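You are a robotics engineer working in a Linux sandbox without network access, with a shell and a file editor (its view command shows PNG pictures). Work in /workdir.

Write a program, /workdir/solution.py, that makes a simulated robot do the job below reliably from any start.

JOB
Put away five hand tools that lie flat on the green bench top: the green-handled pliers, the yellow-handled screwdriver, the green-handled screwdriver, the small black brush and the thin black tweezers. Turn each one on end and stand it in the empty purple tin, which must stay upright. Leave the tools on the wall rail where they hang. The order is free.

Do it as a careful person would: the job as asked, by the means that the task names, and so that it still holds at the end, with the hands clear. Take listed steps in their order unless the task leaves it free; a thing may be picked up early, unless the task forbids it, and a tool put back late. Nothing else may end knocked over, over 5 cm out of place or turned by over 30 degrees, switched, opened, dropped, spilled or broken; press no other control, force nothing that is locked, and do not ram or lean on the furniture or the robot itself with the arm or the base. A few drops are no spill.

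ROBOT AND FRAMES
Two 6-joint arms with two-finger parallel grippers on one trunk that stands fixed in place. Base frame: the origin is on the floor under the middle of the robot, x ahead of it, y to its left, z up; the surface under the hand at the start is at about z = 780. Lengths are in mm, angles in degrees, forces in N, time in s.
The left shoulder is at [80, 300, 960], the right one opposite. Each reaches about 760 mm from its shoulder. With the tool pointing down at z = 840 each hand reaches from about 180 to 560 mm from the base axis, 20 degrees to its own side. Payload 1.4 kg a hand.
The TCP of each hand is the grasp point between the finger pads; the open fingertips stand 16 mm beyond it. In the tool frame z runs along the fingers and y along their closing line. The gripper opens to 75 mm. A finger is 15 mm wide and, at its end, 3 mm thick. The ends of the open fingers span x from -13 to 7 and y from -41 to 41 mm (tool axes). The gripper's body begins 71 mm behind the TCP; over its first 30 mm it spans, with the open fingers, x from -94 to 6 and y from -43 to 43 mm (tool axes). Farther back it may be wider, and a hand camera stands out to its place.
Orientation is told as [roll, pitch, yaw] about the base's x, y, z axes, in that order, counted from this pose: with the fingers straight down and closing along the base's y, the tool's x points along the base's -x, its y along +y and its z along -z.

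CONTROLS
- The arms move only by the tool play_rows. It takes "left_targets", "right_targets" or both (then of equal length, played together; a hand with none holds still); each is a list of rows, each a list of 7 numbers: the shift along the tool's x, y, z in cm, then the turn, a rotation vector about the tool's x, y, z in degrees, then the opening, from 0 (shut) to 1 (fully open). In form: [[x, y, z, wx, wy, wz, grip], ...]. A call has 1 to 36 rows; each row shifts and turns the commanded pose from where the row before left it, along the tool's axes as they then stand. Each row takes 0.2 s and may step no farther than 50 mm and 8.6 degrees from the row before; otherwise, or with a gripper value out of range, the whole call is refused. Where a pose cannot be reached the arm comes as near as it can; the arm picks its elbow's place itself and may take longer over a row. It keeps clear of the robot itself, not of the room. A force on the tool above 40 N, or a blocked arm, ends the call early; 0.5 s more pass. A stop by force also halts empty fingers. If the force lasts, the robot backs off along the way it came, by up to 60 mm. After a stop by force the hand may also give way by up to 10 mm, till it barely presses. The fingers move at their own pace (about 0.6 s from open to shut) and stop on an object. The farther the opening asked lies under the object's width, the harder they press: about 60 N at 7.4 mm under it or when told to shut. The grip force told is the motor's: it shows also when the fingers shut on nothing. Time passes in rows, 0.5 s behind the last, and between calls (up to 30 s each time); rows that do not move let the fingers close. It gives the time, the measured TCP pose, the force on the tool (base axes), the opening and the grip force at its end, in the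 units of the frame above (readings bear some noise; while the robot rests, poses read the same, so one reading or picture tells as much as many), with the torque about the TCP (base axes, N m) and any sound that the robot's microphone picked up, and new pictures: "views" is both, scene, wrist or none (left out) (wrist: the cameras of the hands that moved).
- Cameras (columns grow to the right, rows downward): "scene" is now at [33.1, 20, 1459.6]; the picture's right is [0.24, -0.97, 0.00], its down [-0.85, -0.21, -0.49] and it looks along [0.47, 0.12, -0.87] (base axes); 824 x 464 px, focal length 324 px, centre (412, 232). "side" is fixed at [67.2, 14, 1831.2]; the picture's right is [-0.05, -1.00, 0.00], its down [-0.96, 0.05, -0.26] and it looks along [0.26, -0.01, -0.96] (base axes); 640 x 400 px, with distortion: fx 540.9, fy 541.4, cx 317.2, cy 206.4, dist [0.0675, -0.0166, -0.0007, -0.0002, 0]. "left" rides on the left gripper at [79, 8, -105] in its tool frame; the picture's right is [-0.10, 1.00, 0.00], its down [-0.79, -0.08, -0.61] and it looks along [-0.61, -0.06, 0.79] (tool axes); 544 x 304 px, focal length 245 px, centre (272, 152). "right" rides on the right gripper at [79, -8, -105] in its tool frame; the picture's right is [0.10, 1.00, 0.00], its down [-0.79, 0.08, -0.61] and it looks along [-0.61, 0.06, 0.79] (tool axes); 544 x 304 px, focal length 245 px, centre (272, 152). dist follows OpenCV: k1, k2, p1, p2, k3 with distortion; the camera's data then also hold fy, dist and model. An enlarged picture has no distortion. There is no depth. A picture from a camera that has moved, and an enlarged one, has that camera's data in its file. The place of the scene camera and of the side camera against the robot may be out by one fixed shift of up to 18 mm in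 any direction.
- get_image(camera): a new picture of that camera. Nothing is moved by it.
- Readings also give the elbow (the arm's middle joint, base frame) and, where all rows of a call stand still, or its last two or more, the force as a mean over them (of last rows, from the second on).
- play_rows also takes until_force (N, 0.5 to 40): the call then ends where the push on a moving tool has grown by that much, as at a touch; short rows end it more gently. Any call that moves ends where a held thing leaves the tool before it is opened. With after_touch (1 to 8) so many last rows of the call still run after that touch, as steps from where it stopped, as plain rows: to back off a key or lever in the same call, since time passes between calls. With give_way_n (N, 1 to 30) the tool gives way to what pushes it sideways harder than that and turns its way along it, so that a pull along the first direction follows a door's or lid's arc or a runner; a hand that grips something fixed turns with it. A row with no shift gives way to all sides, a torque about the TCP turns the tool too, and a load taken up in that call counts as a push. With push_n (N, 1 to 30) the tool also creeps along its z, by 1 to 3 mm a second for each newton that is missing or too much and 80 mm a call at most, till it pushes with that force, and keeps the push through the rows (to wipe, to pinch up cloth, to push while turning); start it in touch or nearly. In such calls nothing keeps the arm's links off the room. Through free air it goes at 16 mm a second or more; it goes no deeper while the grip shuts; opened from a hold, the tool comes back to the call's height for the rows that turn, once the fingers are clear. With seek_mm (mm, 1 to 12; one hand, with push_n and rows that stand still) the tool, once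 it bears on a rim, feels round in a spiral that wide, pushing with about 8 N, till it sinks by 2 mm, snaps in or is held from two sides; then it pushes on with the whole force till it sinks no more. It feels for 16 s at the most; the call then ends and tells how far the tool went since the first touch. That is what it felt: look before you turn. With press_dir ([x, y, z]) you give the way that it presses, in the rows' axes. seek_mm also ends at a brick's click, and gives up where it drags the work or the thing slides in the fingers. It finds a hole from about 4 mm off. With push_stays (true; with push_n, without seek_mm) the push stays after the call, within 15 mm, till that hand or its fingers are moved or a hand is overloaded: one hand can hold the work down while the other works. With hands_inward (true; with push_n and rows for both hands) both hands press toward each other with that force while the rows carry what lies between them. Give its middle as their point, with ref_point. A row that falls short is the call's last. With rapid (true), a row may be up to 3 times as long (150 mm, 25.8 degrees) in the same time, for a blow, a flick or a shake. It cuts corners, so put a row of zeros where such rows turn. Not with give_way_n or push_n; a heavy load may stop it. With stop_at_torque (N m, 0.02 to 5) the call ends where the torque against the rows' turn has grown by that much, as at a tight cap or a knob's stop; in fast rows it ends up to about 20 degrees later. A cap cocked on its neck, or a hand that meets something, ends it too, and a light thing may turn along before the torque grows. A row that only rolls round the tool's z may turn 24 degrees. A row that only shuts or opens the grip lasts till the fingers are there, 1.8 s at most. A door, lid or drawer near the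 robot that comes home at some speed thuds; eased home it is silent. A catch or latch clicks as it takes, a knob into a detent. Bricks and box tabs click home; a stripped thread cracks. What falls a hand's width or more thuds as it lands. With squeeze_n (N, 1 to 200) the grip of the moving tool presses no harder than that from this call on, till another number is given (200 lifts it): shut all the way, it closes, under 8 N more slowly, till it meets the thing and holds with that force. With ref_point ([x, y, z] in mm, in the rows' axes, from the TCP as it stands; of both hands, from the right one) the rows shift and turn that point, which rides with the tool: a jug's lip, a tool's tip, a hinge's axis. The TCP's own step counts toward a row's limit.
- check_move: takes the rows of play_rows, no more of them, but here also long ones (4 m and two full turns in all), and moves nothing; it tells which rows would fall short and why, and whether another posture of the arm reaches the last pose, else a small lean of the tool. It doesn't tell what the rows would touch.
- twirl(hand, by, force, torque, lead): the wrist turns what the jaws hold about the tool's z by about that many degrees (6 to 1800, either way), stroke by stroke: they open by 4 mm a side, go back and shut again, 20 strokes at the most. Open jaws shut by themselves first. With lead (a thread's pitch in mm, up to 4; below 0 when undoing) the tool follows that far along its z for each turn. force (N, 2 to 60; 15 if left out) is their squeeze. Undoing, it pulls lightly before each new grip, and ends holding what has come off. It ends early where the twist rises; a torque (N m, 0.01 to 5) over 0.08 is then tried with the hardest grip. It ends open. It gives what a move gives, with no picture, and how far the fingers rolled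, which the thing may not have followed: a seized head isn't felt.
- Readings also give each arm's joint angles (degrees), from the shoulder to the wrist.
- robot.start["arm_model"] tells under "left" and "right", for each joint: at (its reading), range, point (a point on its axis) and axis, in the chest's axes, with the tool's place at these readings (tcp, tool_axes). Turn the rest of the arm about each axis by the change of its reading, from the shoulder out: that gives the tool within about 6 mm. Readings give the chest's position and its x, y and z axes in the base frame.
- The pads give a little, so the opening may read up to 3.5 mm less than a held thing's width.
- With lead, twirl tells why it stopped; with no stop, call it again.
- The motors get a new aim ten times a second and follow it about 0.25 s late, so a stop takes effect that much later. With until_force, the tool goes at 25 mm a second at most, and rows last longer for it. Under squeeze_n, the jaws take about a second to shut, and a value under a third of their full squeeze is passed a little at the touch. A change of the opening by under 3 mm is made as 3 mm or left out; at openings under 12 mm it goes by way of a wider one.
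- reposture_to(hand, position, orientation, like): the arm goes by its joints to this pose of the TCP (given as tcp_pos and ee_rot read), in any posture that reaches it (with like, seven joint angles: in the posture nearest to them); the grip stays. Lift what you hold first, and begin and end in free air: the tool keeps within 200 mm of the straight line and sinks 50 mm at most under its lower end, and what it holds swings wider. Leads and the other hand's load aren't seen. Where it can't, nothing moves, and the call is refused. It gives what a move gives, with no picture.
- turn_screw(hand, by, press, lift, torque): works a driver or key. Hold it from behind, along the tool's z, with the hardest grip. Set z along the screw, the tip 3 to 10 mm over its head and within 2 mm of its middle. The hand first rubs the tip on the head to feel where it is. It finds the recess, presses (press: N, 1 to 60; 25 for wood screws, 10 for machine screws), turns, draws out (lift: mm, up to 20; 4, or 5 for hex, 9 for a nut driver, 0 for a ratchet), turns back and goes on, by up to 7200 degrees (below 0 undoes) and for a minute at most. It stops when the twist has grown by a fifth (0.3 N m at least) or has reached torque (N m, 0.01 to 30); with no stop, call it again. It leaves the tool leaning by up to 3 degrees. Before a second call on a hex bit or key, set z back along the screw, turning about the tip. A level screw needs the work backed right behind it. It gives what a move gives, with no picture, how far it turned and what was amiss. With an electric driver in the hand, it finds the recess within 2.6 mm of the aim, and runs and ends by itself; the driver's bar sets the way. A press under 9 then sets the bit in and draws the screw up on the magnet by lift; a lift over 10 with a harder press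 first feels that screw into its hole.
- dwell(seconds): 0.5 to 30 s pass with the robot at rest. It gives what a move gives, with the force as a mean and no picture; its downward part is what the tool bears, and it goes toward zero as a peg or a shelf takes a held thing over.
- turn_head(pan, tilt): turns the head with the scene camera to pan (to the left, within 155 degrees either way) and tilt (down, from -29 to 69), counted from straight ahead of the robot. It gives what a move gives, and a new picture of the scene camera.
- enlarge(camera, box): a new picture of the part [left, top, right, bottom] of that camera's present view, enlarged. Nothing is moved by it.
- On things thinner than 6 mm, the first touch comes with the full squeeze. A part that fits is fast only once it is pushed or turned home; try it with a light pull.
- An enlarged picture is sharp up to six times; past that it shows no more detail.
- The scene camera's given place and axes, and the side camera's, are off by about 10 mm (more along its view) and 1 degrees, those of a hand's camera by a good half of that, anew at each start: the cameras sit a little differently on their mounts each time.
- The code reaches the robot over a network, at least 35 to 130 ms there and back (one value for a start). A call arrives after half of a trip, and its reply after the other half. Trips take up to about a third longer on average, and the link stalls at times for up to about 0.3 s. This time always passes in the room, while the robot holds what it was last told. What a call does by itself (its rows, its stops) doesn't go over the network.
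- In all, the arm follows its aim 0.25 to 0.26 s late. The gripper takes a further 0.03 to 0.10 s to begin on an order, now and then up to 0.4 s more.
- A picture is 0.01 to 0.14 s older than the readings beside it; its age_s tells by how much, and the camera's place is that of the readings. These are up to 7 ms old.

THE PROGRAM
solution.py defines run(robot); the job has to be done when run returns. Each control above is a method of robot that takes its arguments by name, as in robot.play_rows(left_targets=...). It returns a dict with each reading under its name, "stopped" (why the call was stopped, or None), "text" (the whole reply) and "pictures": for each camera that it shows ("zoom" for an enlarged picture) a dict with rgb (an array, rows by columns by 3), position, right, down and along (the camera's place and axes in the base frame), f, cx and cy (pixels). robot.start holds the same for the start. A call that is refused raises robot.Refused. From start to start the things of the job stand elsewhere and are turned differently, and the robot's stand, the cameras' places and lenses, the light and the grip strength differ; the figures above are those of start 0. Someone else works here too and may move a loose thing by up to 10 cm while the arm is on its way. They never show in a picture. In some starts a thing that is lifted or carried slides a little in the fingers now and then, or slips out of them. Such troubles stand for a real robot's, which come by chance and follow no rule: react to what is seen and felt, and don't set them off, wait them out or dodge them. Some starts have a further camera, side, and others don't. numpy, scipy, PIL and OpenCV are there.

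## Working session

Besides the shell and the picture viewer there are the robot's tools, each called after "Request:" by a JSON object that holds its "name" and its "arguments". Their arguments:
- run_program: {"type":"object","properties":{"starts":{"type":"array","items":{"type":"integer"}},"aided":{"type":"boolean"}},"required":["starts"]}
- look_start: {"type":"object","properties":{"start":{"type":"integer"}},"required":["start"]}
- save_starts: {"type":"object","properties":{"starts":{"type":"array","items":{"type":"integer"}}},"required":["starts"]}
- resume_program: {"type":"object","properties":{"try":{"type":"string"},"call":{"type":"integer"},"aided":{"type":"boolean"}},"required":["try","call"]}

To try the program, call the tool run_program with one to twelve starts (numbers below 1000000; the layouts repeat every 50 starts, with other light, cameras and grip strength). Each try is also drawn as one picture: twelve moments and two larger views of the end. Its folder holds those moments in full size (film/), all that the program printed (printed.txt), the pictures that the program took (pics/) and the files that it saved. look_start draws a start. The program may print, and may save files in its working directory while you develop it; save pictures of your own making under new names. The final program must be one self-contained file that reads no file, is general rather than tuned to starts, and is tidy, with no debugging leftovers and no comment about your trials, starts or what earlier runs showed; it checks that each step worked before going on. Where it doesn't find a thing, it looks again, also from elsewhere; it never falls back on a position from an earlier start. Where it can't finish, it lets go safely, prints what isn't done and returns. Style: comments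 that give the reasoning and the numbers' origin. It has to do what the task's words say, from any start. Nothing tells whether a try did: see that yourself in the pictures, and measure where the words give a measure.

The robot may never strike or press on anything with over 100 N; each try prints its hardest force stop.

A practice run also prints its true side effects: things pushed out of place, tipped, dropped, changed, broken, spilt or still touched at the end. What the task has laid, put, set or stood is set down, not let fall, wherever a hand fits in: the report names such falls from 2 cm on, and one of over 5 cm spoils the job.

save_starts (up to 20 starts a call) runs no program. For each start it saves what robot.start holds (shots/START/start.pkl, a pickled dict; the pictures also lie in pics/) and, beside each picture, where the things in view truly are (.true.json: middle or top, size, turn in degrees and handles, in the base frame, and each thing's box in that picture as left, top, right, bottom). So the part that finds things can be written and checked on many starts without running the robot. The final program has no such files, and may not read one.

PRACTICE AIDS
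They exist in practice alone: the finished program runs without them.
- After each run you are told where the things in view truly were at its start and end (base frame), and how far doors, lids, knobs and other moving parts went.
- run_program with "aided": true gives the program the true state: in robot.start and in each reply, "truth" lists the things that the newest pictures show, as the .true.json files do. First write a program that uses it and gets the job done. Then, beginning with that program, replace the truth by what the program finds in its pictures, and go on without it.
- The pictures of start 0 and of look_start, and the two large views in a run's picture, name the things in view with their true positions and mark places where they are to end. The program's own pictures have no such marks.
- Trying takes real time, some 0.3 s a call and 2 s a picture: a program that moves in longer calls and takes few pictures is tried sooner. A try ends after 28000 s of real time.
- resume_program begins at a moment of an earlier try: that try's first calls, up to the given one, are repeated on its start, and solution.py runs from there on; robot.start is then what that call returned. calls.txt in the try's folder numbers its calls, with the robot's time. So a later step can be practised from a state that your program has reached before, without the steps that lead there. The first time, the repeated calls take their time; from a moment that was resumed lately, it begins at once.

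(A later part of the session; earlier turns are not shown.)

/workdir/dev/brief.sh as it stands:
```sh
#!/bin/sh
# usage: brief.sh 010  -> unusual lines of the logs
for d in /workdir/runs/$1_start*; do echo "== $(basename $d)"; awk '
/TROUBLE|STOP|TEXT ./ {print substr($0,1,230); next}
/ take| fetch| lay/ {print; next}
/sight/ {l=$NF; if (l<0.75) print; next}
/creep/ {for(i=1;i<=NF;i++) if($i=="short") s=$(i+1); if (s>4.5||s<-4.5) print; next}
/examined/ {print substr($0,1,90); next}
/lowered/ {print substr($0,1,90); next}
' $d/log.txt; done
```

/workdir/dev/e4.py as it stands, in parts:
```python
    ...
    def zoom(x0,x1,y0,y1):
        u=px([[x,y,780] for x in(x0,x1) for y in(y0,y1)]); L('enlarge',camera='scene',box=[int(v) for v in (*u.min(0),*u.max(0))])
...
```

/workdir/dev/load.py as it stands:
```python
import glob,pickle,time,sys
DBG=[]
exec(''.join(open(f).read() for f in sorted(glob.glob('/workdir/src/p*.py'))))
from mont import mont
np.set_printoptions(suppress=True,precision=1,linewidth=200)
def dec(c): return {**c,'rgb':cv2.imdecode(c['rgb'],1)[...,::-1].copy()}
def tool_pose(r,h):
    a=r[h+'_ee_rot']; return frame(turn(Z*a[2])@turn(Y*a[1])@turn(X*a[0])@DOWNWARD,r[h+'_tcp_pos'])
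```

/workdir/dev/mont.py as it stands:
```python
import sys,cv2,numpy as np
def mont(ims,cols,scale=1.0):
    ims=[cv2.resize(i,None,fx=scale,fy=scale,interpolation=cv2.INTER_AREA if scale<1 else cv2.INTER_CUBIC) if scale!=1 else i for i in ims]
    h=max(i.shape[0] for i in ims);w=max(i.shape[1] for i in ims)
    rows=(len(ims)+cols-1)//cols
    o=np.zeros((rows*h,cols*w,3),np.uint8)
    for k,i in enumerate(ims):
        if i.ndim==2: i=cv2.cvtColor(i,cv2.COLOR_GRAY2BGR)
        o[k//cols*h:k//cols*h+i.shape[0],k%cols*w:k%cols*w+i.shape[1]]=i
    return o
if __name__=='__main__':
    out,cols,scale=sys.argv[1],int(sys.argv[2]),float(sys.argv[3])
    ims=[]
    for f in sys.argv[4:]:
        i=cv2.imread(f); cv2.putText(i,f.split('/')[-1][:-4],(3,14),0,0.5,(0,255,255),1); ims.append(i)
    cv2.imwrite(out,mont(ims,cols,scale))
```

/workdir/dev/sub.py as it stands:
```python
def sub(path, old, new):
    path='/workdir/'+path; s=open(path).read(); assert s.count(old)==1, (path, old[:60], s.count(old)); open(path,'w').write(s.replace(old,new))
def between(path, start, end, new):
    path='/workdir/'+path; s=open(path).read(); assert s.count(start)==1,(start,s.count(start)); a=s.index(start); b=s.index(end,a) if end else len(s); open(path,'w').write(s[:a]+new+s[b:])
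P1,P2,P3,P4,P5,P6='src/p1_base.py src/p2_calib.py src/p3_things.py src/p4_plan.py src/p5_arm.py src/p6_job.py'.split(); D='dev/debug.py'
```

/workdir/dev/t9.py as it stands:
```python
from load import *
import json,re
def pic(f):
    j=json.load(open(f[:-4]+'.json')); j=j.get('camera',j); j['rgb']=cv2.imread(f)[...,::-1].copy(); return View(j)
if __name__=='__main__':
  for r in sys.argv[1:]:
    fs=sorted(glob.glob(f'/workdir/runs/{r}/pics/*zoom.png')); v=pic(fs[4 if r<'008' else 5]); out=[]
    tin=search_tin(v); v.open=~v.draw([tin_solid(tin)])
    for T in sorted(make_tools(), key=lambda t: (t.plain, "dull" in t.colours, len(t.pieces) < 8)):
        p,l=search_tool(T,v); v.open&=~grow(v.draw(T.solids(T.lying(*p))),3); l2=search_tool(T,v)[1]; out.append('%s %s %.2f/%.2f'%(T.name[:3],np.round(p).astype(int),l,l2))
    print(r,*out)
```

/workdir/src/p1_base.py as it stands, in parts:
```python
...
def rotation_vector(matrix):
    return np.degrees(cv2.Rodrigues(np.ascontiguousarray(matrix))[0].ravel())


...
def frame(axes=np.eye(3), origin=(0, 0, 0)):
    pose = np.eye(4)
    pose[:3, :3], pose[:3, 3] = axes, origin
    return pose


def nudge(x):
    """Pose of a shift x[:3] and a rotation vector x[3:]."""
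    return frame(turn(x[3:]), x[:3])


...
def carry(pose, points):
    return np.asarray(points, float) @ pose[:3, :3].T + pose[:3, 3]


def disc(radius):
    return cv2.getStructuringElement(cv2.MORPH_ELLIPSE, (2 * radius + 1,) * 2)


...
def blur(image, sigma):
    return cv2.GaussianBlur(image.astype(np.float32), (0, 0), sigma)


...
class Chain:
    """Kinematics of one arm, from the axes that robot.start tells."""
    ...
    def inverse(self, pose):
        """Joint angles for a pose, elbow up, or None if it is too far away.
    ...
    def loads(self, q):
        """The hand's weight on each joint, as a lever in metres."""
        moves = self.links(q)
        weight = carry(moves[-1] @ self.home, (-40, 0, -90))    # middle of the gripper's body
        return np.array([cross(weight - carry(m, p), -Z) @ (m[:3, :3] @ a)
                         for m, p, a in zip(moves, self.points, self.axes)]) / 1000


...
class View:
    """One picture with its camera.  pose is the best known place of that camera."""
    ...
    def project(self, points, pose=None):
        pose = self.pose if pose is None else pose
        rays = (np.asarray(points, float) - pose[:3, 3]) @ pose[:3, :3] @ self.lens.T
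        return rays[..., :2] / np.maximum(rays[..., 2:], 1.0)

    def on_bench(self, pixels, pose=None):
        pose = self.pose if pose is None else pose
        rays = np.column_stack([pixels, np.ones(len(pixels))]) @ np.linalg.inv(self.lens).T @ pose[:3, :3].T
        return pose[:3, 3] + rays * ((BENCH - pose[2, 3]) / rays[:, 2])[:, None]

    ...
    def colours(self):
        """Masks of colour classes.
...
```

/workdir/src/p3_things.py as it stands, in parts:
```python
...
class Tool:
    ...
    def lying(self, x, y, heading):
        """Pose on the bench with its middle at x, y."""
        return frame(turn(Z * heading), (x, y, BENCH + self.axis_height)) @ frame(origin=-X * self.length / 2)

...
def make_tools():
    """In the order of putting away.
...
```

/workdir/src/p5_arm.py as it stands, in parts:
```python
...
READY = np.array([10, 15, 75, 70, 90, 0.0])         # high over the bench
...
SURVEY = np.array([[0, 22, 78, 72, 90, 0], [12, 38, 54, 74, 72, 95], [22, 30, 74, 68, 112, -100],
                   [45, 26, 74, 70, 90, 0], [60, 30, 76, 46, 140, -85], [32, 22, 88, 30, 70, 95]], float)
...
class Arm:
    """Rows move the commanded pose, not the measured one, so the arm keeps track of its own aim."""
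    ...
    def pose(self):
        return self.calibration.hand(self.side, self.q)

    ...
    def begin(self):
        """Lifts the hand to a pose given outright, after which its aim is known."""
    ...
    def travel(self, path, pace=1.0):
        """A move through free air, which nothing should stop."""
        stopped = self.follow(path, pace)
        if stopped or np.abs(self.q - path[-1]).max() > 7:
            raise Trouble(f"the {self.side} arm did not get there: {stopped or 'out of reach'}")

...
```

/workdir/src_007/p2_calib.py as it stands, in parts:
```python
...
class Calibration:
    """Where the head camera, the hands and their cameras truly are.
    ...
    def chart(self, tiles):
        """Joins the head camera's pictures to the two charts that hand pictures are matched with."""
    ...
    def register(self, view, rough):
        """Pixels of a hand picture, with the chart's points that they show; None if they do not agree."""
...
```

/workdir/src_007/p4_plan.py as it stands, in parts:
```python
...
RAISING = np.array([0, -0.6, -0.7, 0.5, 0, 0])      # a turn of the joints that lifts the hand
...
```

View /workdir/v/a.png

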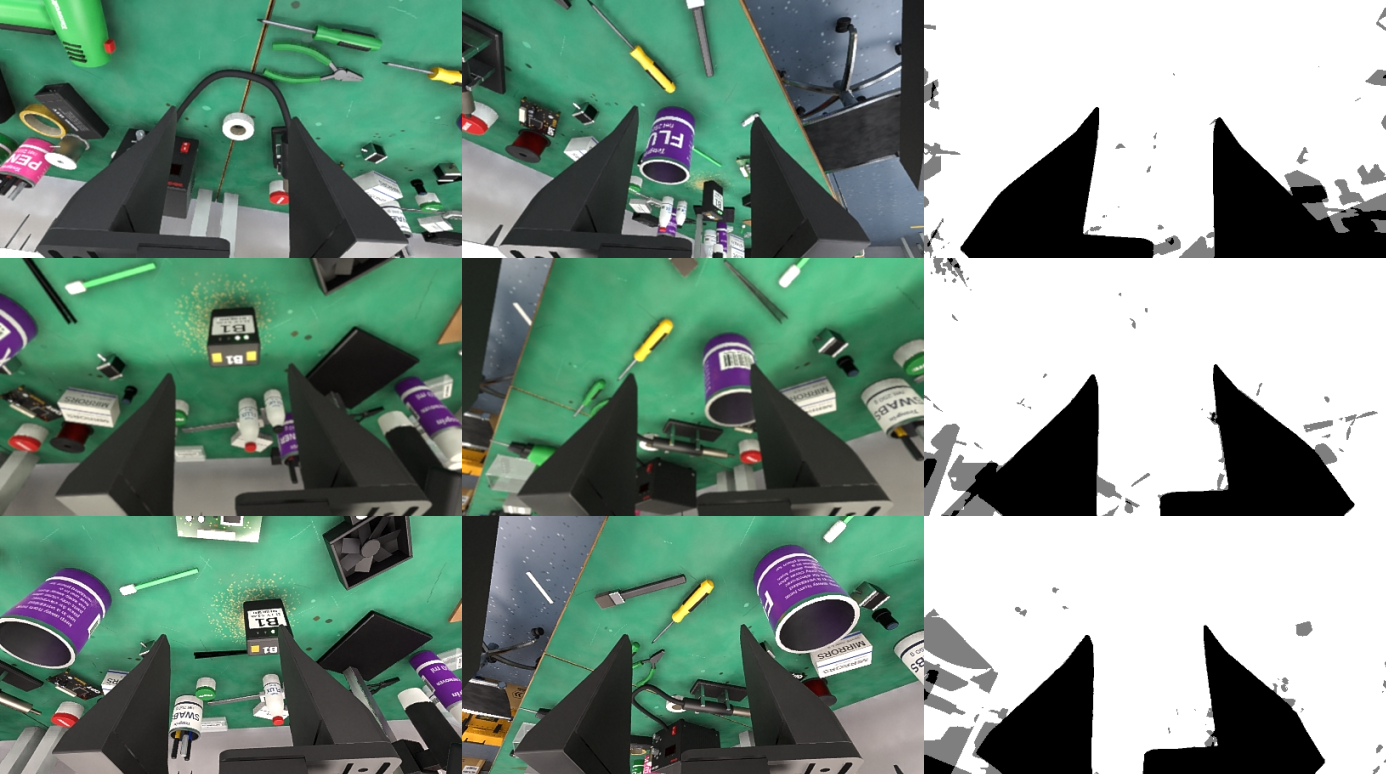

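```bash
cd /workdir/dev; python3 - <<'E'
from sub import *
between(P2,'        _, labels, sizes, _ = cv2.connectedComponentsWithStats(never','        tips = []','''        _, labels, sizes, _ = cv2.connectedComponentsWithStats(never.astype(np.uint8))
        rows, columns = np.nonzero(never & (sizes[labels, cv2.CC_STAT_AREA] > 4000))     # a finger fills 15000 pixels
''')
E
./brief.sh 010
```

```text
== 010_start10
   76 c39  take ('pliers', 'right', 28, 1, 10, 0)
  110 c53   examined: foot moved [ 7.1 -0.7 -3. ] turn [-0.5  0.   2.8] foot [395.9 -67.9 
  126 c68    creep0 x3 z 902 short 8.2 [1.6 2.5] [1.7, 2.4, -2.5] w 16.6
  126 c68   lowered: left 8.2 az 64 [-6  0] foot [ 1.7  0.3 10. ] [1.7, 2.4, -2.5]
  174 c89   fetch 3.3 ('tweezers', 'left', 80, -1, -20, 0) (480, 210, 240)
  174 c89  take ('tweezers', 'left', 80, -1, -20, 0)
  198 c102  lay (480, 210, 240)
  220 c112  take ('tweezers', 'left', 13, 1, 20, 0)
  247 c127   examined: foot moved [ 5.6 -0.6  5.3] turn [ 0.5  0.7 -1.3] foot [394.2 138.9
  263 c141   lowered: left -0.0 az -53 [-18   0] foot [-11.2  14.8  13.2] [-1.0, -0.5, 1.2
  273 c147  take ('brush', 'left', 20, 1, 20, 0)
  291 c159    creep5 x3 z 795 short 5.4 [-1.   0.6] [-0.6, -1.5, 2.1] w 37.0
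  301 c164   examined: foot moved [ 3.1 -1.6 -3.1] turn [ 0.3  1.3 -0.9] foot [399.2 134.6
  318 c178    creep0 x3 z 906 short 5.6 [ 2.6 -1.4] [1.1, -0.4, -2.3] w 10.8
  318 c178   lowered: left 5.6 az -53 [-20   0] foot [-7.2 13.7  7.5] [1.1, -0.4, -2.3]
  328 c184  take ('green-ha', 'right', 24, 1, 10, 0)
  351 c198   examined: foot moved [ 2.4  8.4 -2.3] turn [-0.  4.  0.] foot [428.  -55.4 82
  368 c211    creep0 x3 z 918 short 5.6 [2.5 2.3] [-0.7, -0.8, -3.0] w 16.6
  368 c211   lowered: left 5.6 az 64 [-22   8] foot [-12.2 -11.7   6.4] [-0.7, -0.8, -3.0]
  378 c217   fetch 1.1 ('yellow-h', 'left', 78, -1, 10, 10) (330, 0, 300)
  378 c217  take ('yellow-h', 'left', 78, -1, 10, 10)
  400 c228  lay (330, 0, 300)
  416 c237  take ('yellow-h', 'right', 24, 1, 20, 0)
  442 c251   examined: foot moved [1.2 6.8 2. ] turn [-0.2  0.2  0.5] foot [355.6 -16.1 92
  458 c265    creep0 x3 z 917 short 6.6 [-0.2  3.2] [-3.0, -2.3, -2.0] w 15.6
  458 c265   lowered: left 6.6 az 64 [-22  -8] foot [ -2.2 -17.    8.5] [-3.0, -2.3, -2.0]
== 010_start3
   78 c38   TROUBLE in survey the right hand's fingers were not made out
== 010_start4
   78 c39   fetch 3.4 ('pliers', 'right', 28, -1, 10, 0) (420, 0, 330)
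   78 c39  take ('pliers', 'right', 28, -1, 10, 0)
  111 c52  lay (420, 0, 330)
  128 c61  take ('pliers', 'right', 28, 1, 20, 0)
  154 c75   examined: foot moved [4.1 5.2 1.6] turn [0.  2.6 0. ] foot [ 370.1 -191.9  834
  172 c87   lowered: left 3.6 az 47 [-6  0] foot [-1.9 -2.4 10.8] [0.8, 0.5, 2.0]
  184 c94   fetch 4.2 ('tweezers', 'left', 80, -1, -10, 20) (480, 120, 240)
  184 c94  take ('tweezers', 'left', 80, -1, -10, 20)
  192 c97   TROUBLE in take the tweezers is not where it was
  197 c100   fetch 3.9 ('tweezers', 'left', 107, -1, -20, 10) (480, 120, 240)
  197 c100  take ('tweezers', 'left', 107, -1, -20, 10)
  219 c113  lay (480, 120, 240)
  238 c122  take ('tweezers', 'left', 13, 1, 20, 0)
  246 c125   sight [477.7 115.6 239. ] moved [ 1.6  1.4 -0.9] like 0.72
  266 c137   examined: foot moved [ 8.9 -4.8 -1.3] turn [ 1.2  4.  -3.2] foot [426.2  -0.9
  282 c148   lowered: left 0.5 az -69 [-18   0] foot [-7.  16.6  4.8] [-0.5, 0.2, 2.6]
  292 c154  take ('brush', 'left', 20, 1, 10, -10)
  319 c168   examined: foot moved [-1.9  0.4  2.4] turn [ 0.1 -1.3 -0.3] foot [379.5   3.8
  335 c179   lowered: left 3.3 az -69 [-20   0] foot [-5.  18.6  7.6] [-0.2, 0.2, 2.3]
  346 c185  take ('green-ha', 'right', 24, 1, 10, 20)
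  372 c201   examined: foot moved [ 8.   3.  -0.9] turn [-0.3  1.4  2.1] foot [ 341.2 -153
  390 c214   lowered: left 4.0 az 47 [-22   8] foot [-11.3  -8.    7.4] [0.0, 0.5, -3.6]
  400 c220  take ('yellow-h', 'right', 24, 1, 20, 10)
  427 c236   examined: foot moved [1.7 2.7 2. ] turn [-0.2 -0.1  0.5] foot [ 333.1 -152.7 
  448 c252    creep0 x3 z 918 short 5.7 [1.1 5. ] [-1.1, -0.1, -3.4] w 16.2
  448 c252   lowered: left 5.7 az 47 [-22  -8] foot [ -6.  -13.8   6.6] [-1.1, -0.1, -3.4]
== 010_start5
   76 c39   fetch 3.4 ('pliers', 'right', 28, 1, -30, 0) (330, 120, 180)
   76 c39  take ('pliers', 'right', 28, 1, -30, 0)
  107 c52  lay (330, 120, 180)
  127 c61  take ('pliers', 'left', 28, 1, 20, 0)
  147 c75   examined: foot moved [ 0.6 -1.6  2. ] turn [-0.  -0.4  0. ] foot [384.3  60.1 
  164 c91    creep0 x3 z 904 short 6.3 [ 4.8 -4.4] [-1.5, 0.7, -3.4] w 16.7
  164 c91   lowered: left 6.3 az -61 [-6  0] foot [ 4.7 -2.4 17.4] [-1.5, 0.7, -3.4]
  176 c98  take ('tweezers', 'left', 107, -1, 0, 10)
  199 c112   examined: foot moved [ 2.7 -0.7  3.5] turn [ 0.  -0.1  0.3] foot [392.8  57.8
  215 c126   lowered: left -0.3 az -61 [-18   0] foot [-9.1 15.9 19.3] [-0.2, -0.3, 2.0]
  226 c132   fetch 1.4 ('brush', 'right', 80, 1, -10, 0) (270, -60, 270)
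  226 c132  take ('brush', 'right', 80, 1, -10, 0)
  248 c146  lay (270, -60, 270)
  264 c155  take ('brush', 'right', 20, 1, 20, 0)
  280 c165    creep5 x3 z 795 short 6.6 [-0.5  1.7] [-3.7, -4.4, 0.0] w 37.1
  280 c165   TROUBLE in take the fingers did not get down to the bench
  289 c169  take ('brush', 'left', 108, -1, 0, 0)
  316 c184   examined: foot moved [ 0.6  0.  -1. ] turn [-0. -0. -1.] foot [354.4  54.8 83
  329 c193    creep0 x1 z 998 short -6.5 [-2.8  1.8] [0.1, -0.5, 1.5] w 20.7
  336 c198   lowered: left 0.1 az -61 [-20   0] foot [-8.5 17.3 16.5] [0.8, 0.1, 1.5]
  346 c204  take ('green-ha', 'right', 24, 1, 0, 20)
  372 c220   examined: foot moved [5.8 3.7 1.8] turn [0.  1.5 2.1] foot [ 346.7 -103.3  83
  391 c233    creep0 x3 z 914 short 5.5 [1.  0.6] [2.3, 1.4, -2.9] w 15.6
  391 c233   lowered: left 5.5 az 56 [-22   8] foot [-14.3 -11.6   6.1] [2.3, 1.4, -2.9]
  401 c239  take ('yellow-h', 'right', 24, 1, 10, 10)
  429 c254   examined: foot moved [-1.2  3.2  1.3] turn [ 0.  -0.6 -0.2] foot [ 342.8 -108
  451 c270    creep0 x3 z 917 short 10.2 [4.9 4.9] [-2.7, -0.9, -2.6] w 16.3
  451 c270   lowered: left 10.2 az 57 [-22  -8] foot [  4.5 -15.2  11.2] [-2.7, -0.9, -2.6
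== 010_start6
   76 c38   TROUBLE in survey the left hand's fingers were not made out
== 010_start9
   79 c38   TROUBLE in survey the left hand's fingers were not made out
```

```bash
cd /workdir; grep -B4 -A1 "TROUBLE" runs/010_start4/log.txt | cut -c1-150; python3 dev/mont.py v/a.png 3 0.9 $(ls runs/010_start4/d*sight_tweez* | head -5) $(ls runs/010_start5/d*sight_brush* | sed -n 4p) && echo ok
```

```text
  184 c94   fetch 4.2 ('tweezers', 'left', 80, -1, -10, 20) (480, 120, 240)
  184 c94  take ('tweezers', 'left', 80, -1, -10, 20)
  192 c97   no match left
  192 c97   sight [582.3 230.1 341.3] moved [31.3 -0.3 -1.5] like 0.77
  192 c97   TROUBLE in take the tweezers is not where it was
  197 c100   tin [ 417.8 -114.5]
ok
```

View /workdir/v/a.png

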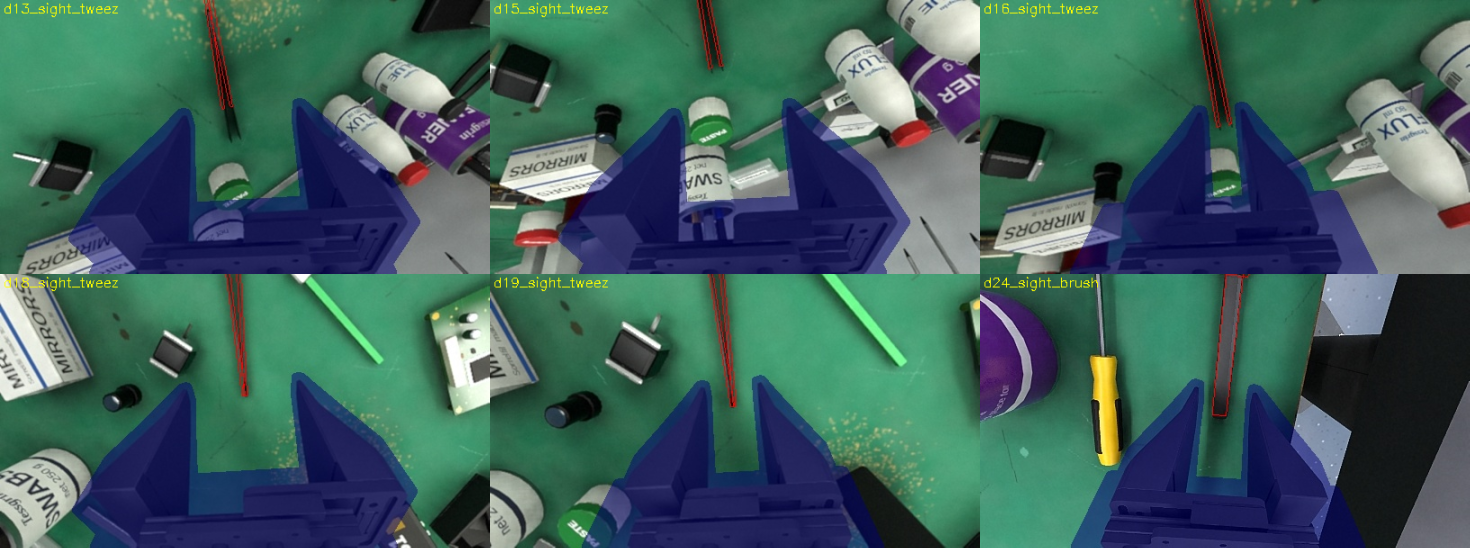

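```bash
cd /workdir/dev; ls ../runs/010_start4/pics/*left.png | tr '\n' ' ' | sed 's#../runs/010_start4/pics/##g'; cat > t11.py <<'E'
from t9 import *
ims=[]
fs=[sorted(glob.glob('/workdir/runs/010_start4/pics/*left.png'))[k] for k in (7,10)]+['/workdir/runs/008_start2/pics/094_left.png']
for f in fs:
    v=pic(f); log=np.log(blur(v.rgb,0.7)+6); light=log[...,1]; light=light-np.median(light[v.colours['bench']])
    w=np.s_[:220,170:340]
    ims+=[v.rgb[...,::-1][w],(v.colours['dark']*255).astype(np.uint8)[w],np.clip(200+light*150,0,255).astype(np.uint8)[w],((cv2.morphologyEx(light, cv2.MORPH_BLACKHAT, disc(5))>0.45)*255).astype(np.uint8)[w]]
    print(np.round(light[135,250:270],2))
cv2.imwrite('../v/a.png',mont(ims,6,1.4))
E
python3 t11.py && echo ok
```

```text
000_left.png 015_left.png 017_left.png 020_left.png 022_left.png 025_left.png 028_left.png 120_left.png 128_left.png 131_left.png 153_left.png 156_left.png 188_left.png 192_left.png [-0.6 -0.9 -1.2 -1.4 -1.4 -1.3 -1.3 -1.3 -1.4 -1.5 -1.5 -1.5 -1.2 -0.7 -0.4 -0.3 -0.3 -0.3 -0.2 -0.2]
[ 0.   0.   0.   0.   0.   0.   0.   0.   0.   0.   0.   0.  -0.  -0.  -0.1 -0.1 -0.1 -0.1 -0.1 -0.1]
[-0.6 -0.6 -0.7 -0.7 -0.9 -1.2 -1.4 -1.3 -1.2 -1.2 -1.2 -1.2 -1.2 -1.3 -1.4 -1.6 -1.7 -1.3 -0.9 -0.6]
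ok
```

View /workdir/v/a.png

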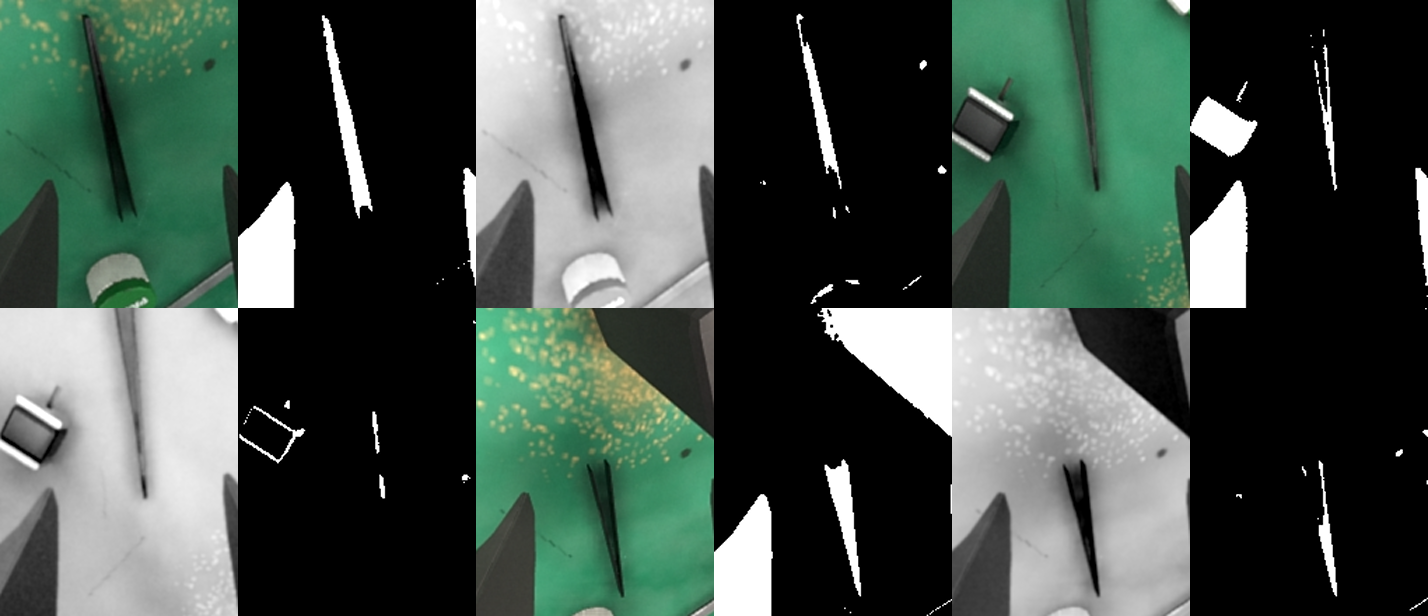

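```bash
cd /workdir; grep "PUT twee\|search twee\|  tin\|match" runs/010_start4/log.txt | head -14; sed -n '/197 c100/,/lifted/p' runs/010_start4/log.txt | head -12; grep -c "no match" runs/01*/log.txt runs/008*/log.txt
```

```text
   78 c38   no match left
   78 c38   no match right
   78 c38   no match right
   78 c39   tin [ 416.2 -113.5]
   78 c39   search tweezers [551.  230.4 342.6] 0.92
  128 c61   tin [ 416.2 -115.4]
  154 c76   tin [ 417.9 -114.6]
  161 c78   tin [ 417.8 -114.6]
  184 c94   tin [ 417.8 -114.5]
  184 c94 PUT tweezers [551.  230.4 342.8]
  192 c97   no match left
  197 c100   tin [ 417.8 -114.5]
  197 c100 PUT tweezers [551.  230.4 342.8]
  238 c122   tin [ 420.2 -116.9]
  197 c100   tin [ 417.8 -114.5]
  197 c100   search pliers [ 331.7 -301.1   79.8] 0.37
  197 c100 PUT tweezers [551.  230.4 342.8]
  197 c100   fetch 3.9 ('tweezers', 'left', 107, -1, -20, 10) (480, 120, 240)
  197 c100  take ('tweezers', 'left', 107, -1, -20, 10)
  205 c103   sight [550.7 232.9 340.7] moved [-0.3  2.5 -2.1] like 0.81
  209 c106   sight [551.  233.6 340.7] moved [0.2 0.7 0. ] like 0.84
  214 c110    creep5 x1 z 798 short -0.2 [-0.5  0.7] [3.1, -1.0, 3.3] w 26.0
  219 c113   lifted, width 1.0
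runs/010_start10/log.txt:2
runs/010_start3/log.txt:2
runs/010_start4/log.txt:4
runs/010_start5/log.txt:3
runs/010_start6/log.txt:1
runs/010_start9/log.txt:0
runs/008_start1/log.txt:4
runs/008_start2/log.txt:2
runs/008_start7/log.txt:1
runs/008_start8/log.txt:3
```

```bash
cd /workdir/dev; cat > t11.py <<'E'
from t9 import *
T=make_tools()[1]
for f,p in (('010_start4/pics/120_left',(573,222,-18)),('010_start4/pics/128_left',(573,222,-18)),('008_start2/pics/094_left',(653,278,164)),('008_start2/pics/101_left',(653,278,164))):
    v=pic('/workdir/runs/'+f+'.png'); print(f,v.pose[:3,3],v.pose[:3,2]*100,v.project(carry(T.lying(*p),[0*X,120*X])).ravel(), json.load(open('/workdir/runs/'+f+'.json'))['age_s'])
E
python3 t11.py; sed -n '94,104p' ../runs/010_start4/calls.txt
```

```text
010_start4/pics/120_left [487.5 223.3 959.4] [ 82.9 -12.3 -54.6] [ 201.  -121.   241.9   80. ] 0.088
010_start4/pics/128_left [504.2 241.2 934.9] [ 85.3 -27.4 -44.5] [ 191.4 -252.8  252.8   51.5] 0.103
008_start2/pics/094_left [504.7 289.4 962.3] [ 82.5  -6.2 -56.2] [248.8 131.8 224.2  22.9] 0.018
008_start2/pics/101_left [516.5 291.7 938.6] [ 87.9 -13.6 -45.6] [250.2 108.7 215.8 -21.1] 0.031
94 184.0 s enlarge
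95 190.0 s play_rows
96 192.0 s play_rows
97 192.1 s get_image
98 194.2 s play_rows
99 197.0 s play_rows
100 197.1 s enlarge
101 203.2 s play_rows
102 205.4 s play_rows
103 205.5 s get_image
104 207.2 s play_rows
```

```bash
cd /workdir/dev; cat > t11.py <<'E'
from t9 import *
st=pickle.load(open('/tmp/cal4.pkl','rb'))[4]
for r,names in (('010_start4',('120','128','131')),('008_start2',('094','101','104'))):
    C=Calibration(st); C.chart([pic(f) for f in sorted(glob.glob(f'/workdir/runs/{r}/pics/*zoom.png'))[:4]])
    for n in names:
        v=pic(f'/workdir/runs/{r}/pics/{n}_left.png'); v.open[150:]=False; v.open[115:,100:400]=False
        res=None
        for p in (0,-5,-10,5,10,-15,15):
            v.pose=v.read@nudge((0,0,0,p,0,0)); m=C.register(v,True)
            if m is not None:
                pts=C.charted.on_bench(m[1]); ok,rv,tv=cv2.solvePnP(pts,m[0],v.lens,None); T=np.linalg.inv(frame(cv2.Rodrigues(rv)[0],tv.ravel()))
                res=(p,T[:3,3]-v.read[:3,3],rotation_vector(v.read[:3,:3].T@T[:3,:3])); break
        print(r,n,res)
E
python3 t11.py; python3 mont.py ../v/a.png 2 1 ../runs/010_start4/pics/120_left.png ../runs/010_start4/pics/128_left.png ../runs/008_start2/pics/094_left.png ../runs/008_start2/pics/101_left.png
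```

```text
010_start4 120 (5, array([-11.4,  14.4,  -9.5]), array([12.5, -3.9,  3.7]))
010_start4 128 (0, array([-7.5, 11.6,  8.5]), array([ 4.9, -0. ,  1.1]))
010_start4 131 None
008_start2 094 None
008_start2 101 None
008_start2 104 None
```

View /workdir/v/a.png

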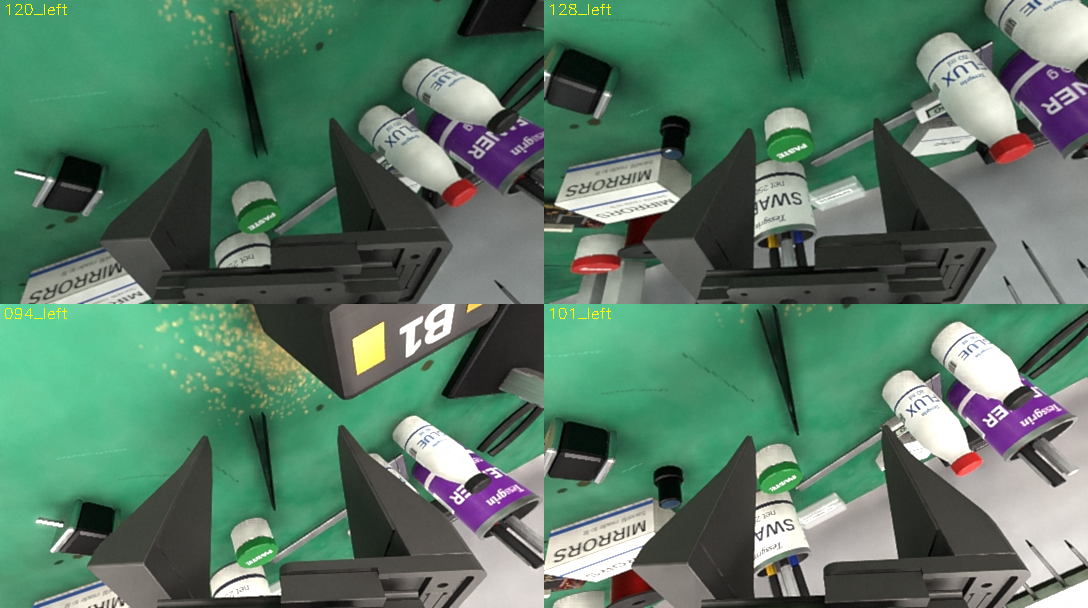

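```bash
cd /workdir/dev; cat > t11.py <<'E'
from t9 import *
st=pickle.load(open('/tmp/cal4.pkl','rb'))[4]; ch=Chain(st,'left')
mount=np.linalg.inv(ch.home)@View(st['pictures']['left']).read
for r,names in (('010_start4',('120','128','131')),('008_start2',('094','101','104'))):
    for n in names:
        v=pic(f'/workdir/runs/{r}/pics/{n}_left.png'); h=v.read@np.linalg.inv(mount); q=ch.inverse(h); print(r,n,h[:3,3],q,1000*ch.loads(q))
E
python3 t11.py; sed -n '71,75p' ../runs/008_start2/calls.txt; sed -n '77,81p' ../runs/008_start2/calls.txt; grep -A3 "take ('twe" ../runs/008_start2/log.txt | head -8 | cut -c1-120
```

```text
71 139.9 s enlarge
72 145.8 s play_rows
73 147.9 s play_rows
74 148.0 s get_image
75 150.3 s play_rows
77 153.1 s enlarge
78 158.8 s play_rows
79 160.9 s play_rows
80 161.0 s get_image
81 162.4 s play_rows
  140 c71  take ('tweezers', 'left', 107, 1, -10, -20)
  148 c74   no match left
  148 c74   sight [640.6 314.5 139.1] moved [  8.7  34.9 -26.9] like 0.27
  148 c74   TROUBLE in take the tweezers is not where it was
--
  153 c77  take ('tweezers', 'left', 80, 1, -20, -20)
  161 c80   sight [634.  279.7 164.8] moved [ 2.2  0.5 -0.9] like 0.90
  164 c83   sight [633.9 279.4 164.7] moved [-0.1 -0.4 -0.2] like 0.88Traceback (most recent call last):
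  File "/workdir/dev/t11.py", line 3, in <module>
    mount=np.linalg.inv(ch.home)@View(st['pictures']['left']).read
                                      ~~^^^^^^^^^^^^
KeyError: 'pictures'
```

```bash
cd /workdir/dev; sed -i "s/^mount=.*/mount=pickle.load(open('\/tmp\/cal4.pkl','rb'))[0].mounts['left']/" t11.py; python3 t11.py
```

```text
010_start4 120 [597.  207.  886.3] [ 15.3  63.6  30.7  66.  106.5  -6.8] [  0.  531.2 294.8  46.  -20.9   1.2]
010_start4 128 [616.9 204.8 875.2] [11.9 57.3 45.3 50.3 94.9 -9.7] [  0.  539.2 317.   64.8  -6.4   0.6]
010_start4 131 [604.4 207.4 818. ] [ 11.8  58.   56.4  41.1  94.2 -11.3] [  0.  530.5 306.7  58.7  -5.8   0.6]Traceback (most recent call last):
  File "/workdir/dev/t11.py", line 6, in <module>
    v=pic(f'/workdir/runs/{r}/pics/{n}_left.png'); h=v.read@np.linalg.inv(mount); q=ch.inverse(h); print(r,n,h[:3,3],q,1000*ch.loads(q))
                                                                                                                            ~~~~~~~~^^^
  File "<string>", line 176, in loads
  File "<string>", line 131, in links
TypeError: unsupported operand type(s) for -: 'NoneType' and 'float'
```

```bash
cd /workdir; cat > solution.py <<'E'
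def run(robot):
    def show(tag, r): print(tag, r["time_s"], r["left_tcp_pos"], r["left_ee_rot"], r["left_joint angles"], r["left_force"], r["left_moment"])
    show("start", robot.start); robot.get_image(camera="left")
    show("dwell", robot.dwell(seconds=2)); robot.get_image(camera="left"); robot.get_image(camera="scene")
    for z in (2, -2):
        show("z%d" % z, robot.play_rows(left_targets=[[0, 0, z / 2, 0, 0, 0, 1]] * 2 + [[0, 0, 0, 0, 0, 0, 1]], views="wrist"))
E
```

```text
(no output)
```

Request:
{"name": "resume_program", "arguments": {"try": "010_start4", "call": 96, "aided": true}}

```text
start 4: the program ran to its end; ended at 197 s after 6 calls; force stops 0; side effects: none; picture: runs/011_start4/film.png
truly, at the start (base frame, mm): flat pliers middle [392.0, -287.0, 785.0], turned -180.0 degrees; tool tin middle [433.0, -118.0, 837.0], turned -48.0 degrees; anti-static brush middle [251.0, -27.0, 786.0], turned 116.0 degrees; cross-head screwdriver middle [350.0, -124.0, 789.0], turned -180.0 degrees; cross-head screwdriver middle [330.0, -304.0, 789.0], turned -180.0 degrees; tweezers middle [573.0, 222.0, 784.0], turned -18.0 degrees; splicer battery middle [480.0, 300.0, 826.0], turned -90.0 degrees; flat pliers moving half middle [363.0, -298.0, 785.0], turned to 0.0 degrees (shut 0.0, open 25.0); supply board middle [330.0, 250.0, 789.0], turned -100.0 degrees; cooling fan module middle [380.0, 425.0, 794.0], turned -150.0 degrees; cooling fan rotor middle [390.0, 430.0, 796.0], turned to -0.0 degrees (shut 0.0, open 360.0); hot air hose middle [472.0, -410.0, 795.0]; label tape middle [530.0, -370.0, 789.0], turned 180.0 degrees; hot air wand middle [585.0, -252.0, 834.0], turned 20.0 degrees; foam swab middle [414.0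, 148.0, 784.0], turned -80.0 degrees; wand stand middle [578.0, -254.0, 812.0], turned 20.0 degrees
truly, at the end (base frame, mm): flat pliers middle [455.0, -114.0, 855.0], turned 139.0 degrees; tool tin middle [433.0, -118.0, 837.0], turned -48.0 degrees; anti-static brush middle [251.0, -27.0, 786.0], turned 116.0 degrees; cross-head screwdriver middle [350.0, -124.0, 789.0], turned -180.0 degrees; cross-head screwdriver middle [330.0, -304.0, 789.0], turned -180.0 degrees; tweezers middle [573.0, 222.0, 784.0], turned -18.0 degrees; tweezers sprung leg middle [575.0, 228.0, 784.0], turned to -0.0 degrees (shut 0.0, open 4.0); paste jar middle [680.0, 170.0, 797.0], turned -90.0 degrees; splicer battery middle [480.0, 300.0, 826.0], turned -90.0 degrees; flux bottle middle [674.0, 320.0, 835.0], turned -90.0 degrees; stepper motor middle [543.0, 88.0, 794.0], turned -160.0 degrees; camera lens middle [620.0, 90.0, 797.0], turned -180.0 degrees; glue bottle middle [650.0, 370.0, 825.0], turned -90.0 degrees; marker pen middle [745.0, 118.0, 851.0], turned -90.0 degrees; digital caliper beam middle [749.0, 283.0, 784.0], slid to -0.0 (shut 0.0, open 140.0); foam swab middle [414.0, 148.0, 784.0], turned -80.0 degrees
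truly, parts that move: flat pliers moving half turns from 0 (shut) to 25 (open) degrees: 0 at the start, 0 to 0 on the way, 0 at the end; cooling fan rotor turns from 0 (shut) to 360 (open) degrees: -0 at the start, -0 to -0 on the way, -0 at the end; hot air station power switch turns from -7 (shut) to 7 (open) degrees: -7 at the start, -7 to -7 on the way, -7 at the end; hot air station heat dial turns from 0 (shut) to 120 (open) degrees: 0 at the start, 0 to 0 on the way, 0 at the end; hot air station air dial turns from 0 (shut) to 90 (open) degrees: 0 at the start, 0 to 0 on the way, 0 at the end; microscope focus knob turns from 0 (shut) to 180 (open) degrees: 0 at the start, 0 to 0 on the way, 0 at the end; tweezers sprung leg turns from 0 (shut) to 4 (open) degrees: -0 at the start, -0 to -0 on the way, -0 at the end; long-nose pliers moving half turns from 0 (shut) to 25 (open) degrees: -0 at the start, -0 to -0 on the way, -0 at the end
start 192.0 [596.1, 207.7, 884.7] [18.7, -17.5, -22.1] [15.3, 63.3, 0.0, 31.6, 65.6, 106.6, -6.8] [-14.2, 3.5, -1.6] [-0.08, -0.09, 0.03]
dwell 194.7 [593.5, 208.6, 877.6] [18.6, -16.1, -22.1] [15.3, 64.6, 0.0, 30.4, 66.8, 106.6, -6.8] [-11.8, 3.7, -1.6] [-0.08, -0.09, 0.01]
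z2 196.2 [600.3, 210.0, 860.8] [18.8, -16.1, -22.4] [15.0, 67.3, 0.0, 28.9, 65.4, 106.6, -7.4] [-12.4, 3.4, -1.7] [-0.06, -0.06, 0.05]
z-2 197.4 [591.8, 209.3, 864.8] [18.5, -14.5, -22.6] [15.3, 66.6, 0.0, 29.3, 67.4, 106.6, -7.3] [13.4, -3.1, 0.2] [-0.04, 0.08, 0.0]
```

```bash
cd /workdir; ls runs/011_start4/pics | grep png | tr '\n' ' '; python3 dev/mont.py v/a.png 2 1 runs/010_start4/pics/120_left.png $(ls runs/011_start4/pics/*left.png | tail -4) $(ls runs/011_start4/pics/*scene.png | tail -1) && echo ok
```

```text
121_left.png 124_left.png 125_scene.png 126_left.png 127_left.png ok
```

View /workdir/v/a.png

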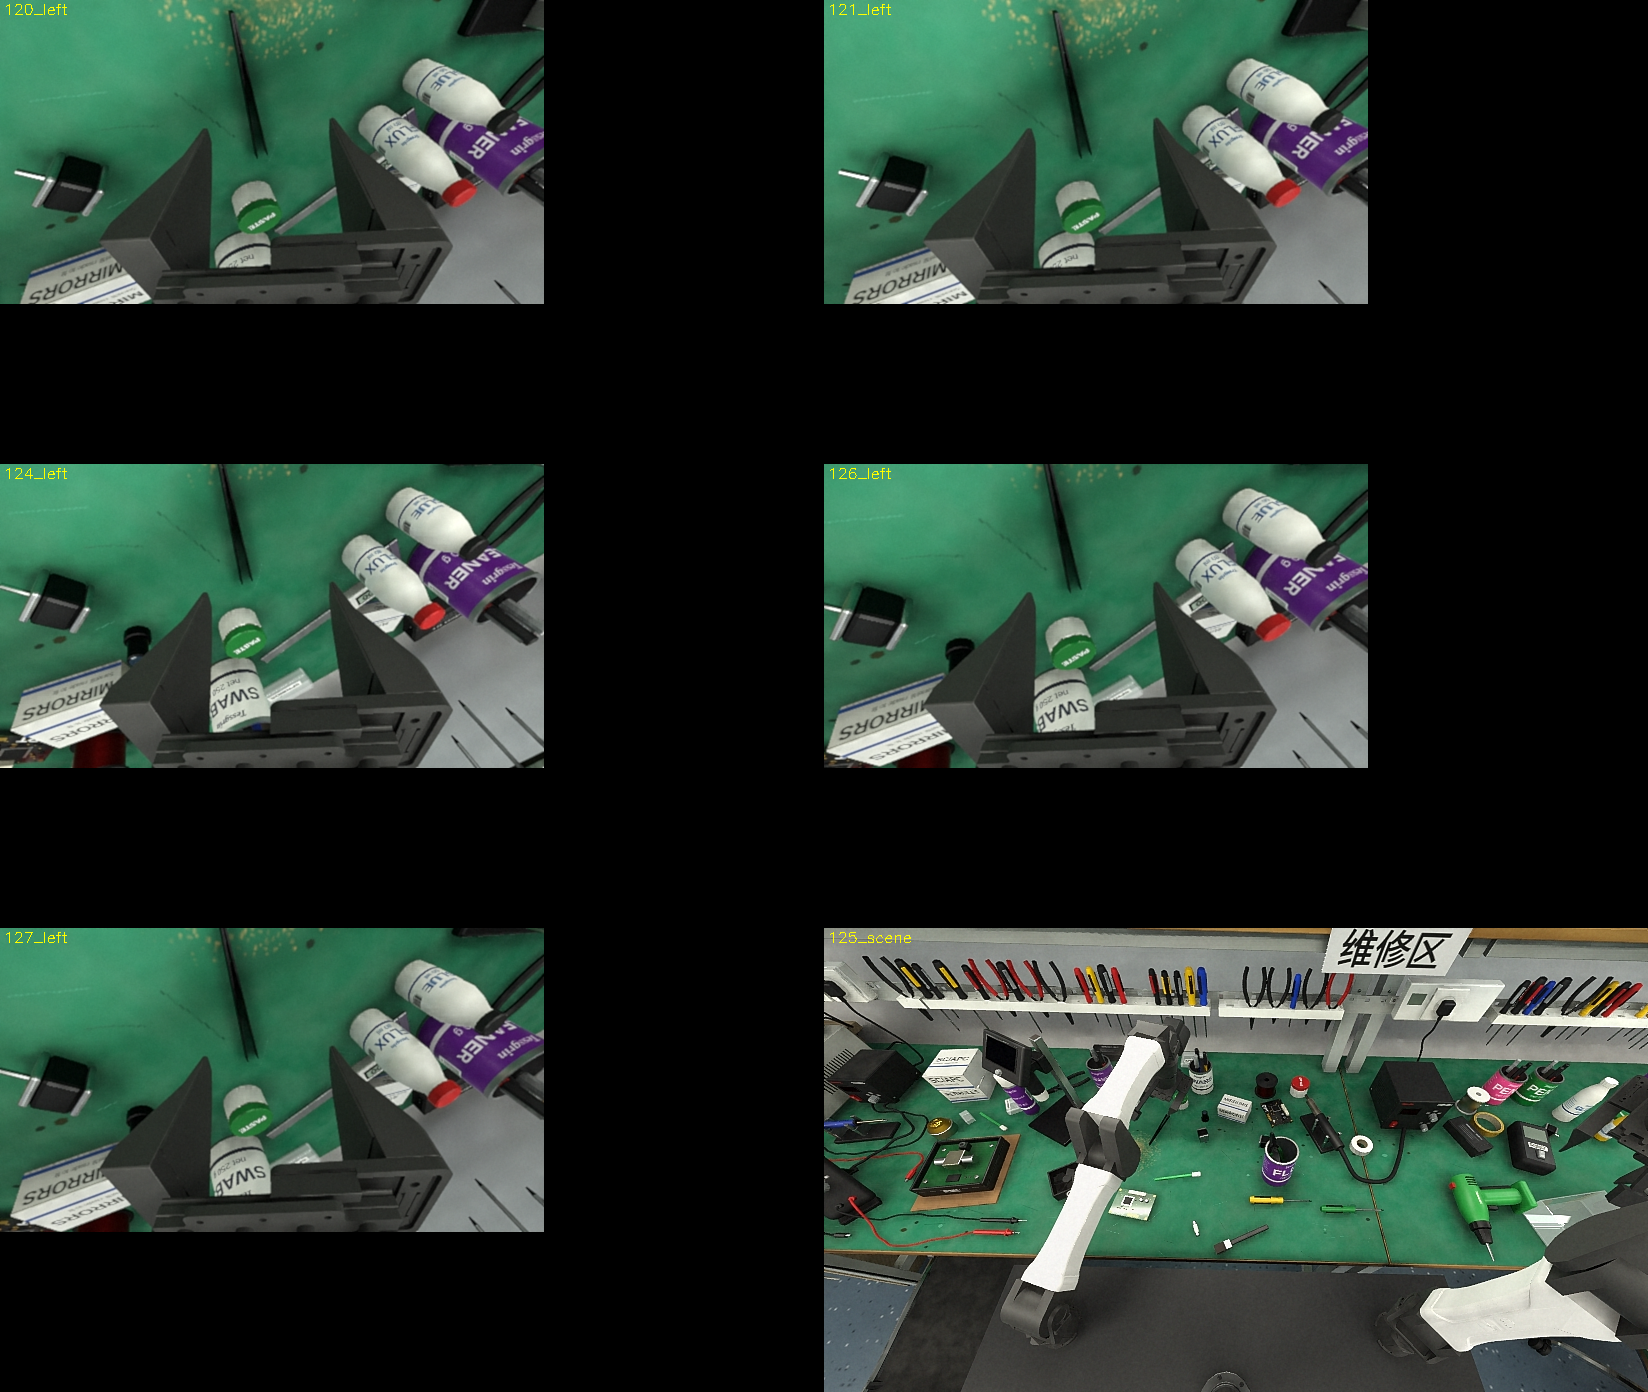

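```bash
cd /workdir; cat src/p[1-5]*.py > solution.py; cat >> solution.py <<'E'

def run(robot):
    np.set_printoptions(suppress=True, precision=1, linewidth=200)
    C = Calibration(robot.start); arm = Arm(robot, dict(robot.start), C, "left"); arm.begin(); arm.travel([READY])
    def pic():
        r = robot.get_image(camera="left"); p = r["pictures"]["left"]
        return np.float32(p["rgb"][:115, 100:440, 1]), np.array(p["position"]), np.array(p["along"]), r.get("time_s")
    far = np.array([15.3, 64.6, 30.4, 66.8, 106.6, -6.8]); share = np.linspace(0, 1, 25)[:, None]
    paths = [[p] for p in SURVEY[:5]] + [[READY]]
    for arch in (0, 20):
        path = np.clip(READY + (far - READY) * share + arch * np.sin(np.pi * share) ** 0.6 * RAISING, arm.chain.low + 5, 999)[1:]
        paths += [path, [READY]]
    for path in paths:
        t = arm.readings["time_s"]; arm.travel(path); q = arm.q; took = arm.readings["time_s"] - t
        if path[-1] is READY: continue
        ps = [pic(), pic(), pic()]; arm.readings.update(robot.dwell(seconds=1.0)); last = pic()
        print("took %.1f" % took, "dq", arm.q - q, *[(np.array(cv2.phaseCorrelate(p[0], last[0], cv2.createHanningWindow((340, 115), cv2.CV_32F))[0]), round(245 * np.linalg.norm(p[2] - last[2]), 1)) for p in ps])
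E
```

```text
(no output)
```

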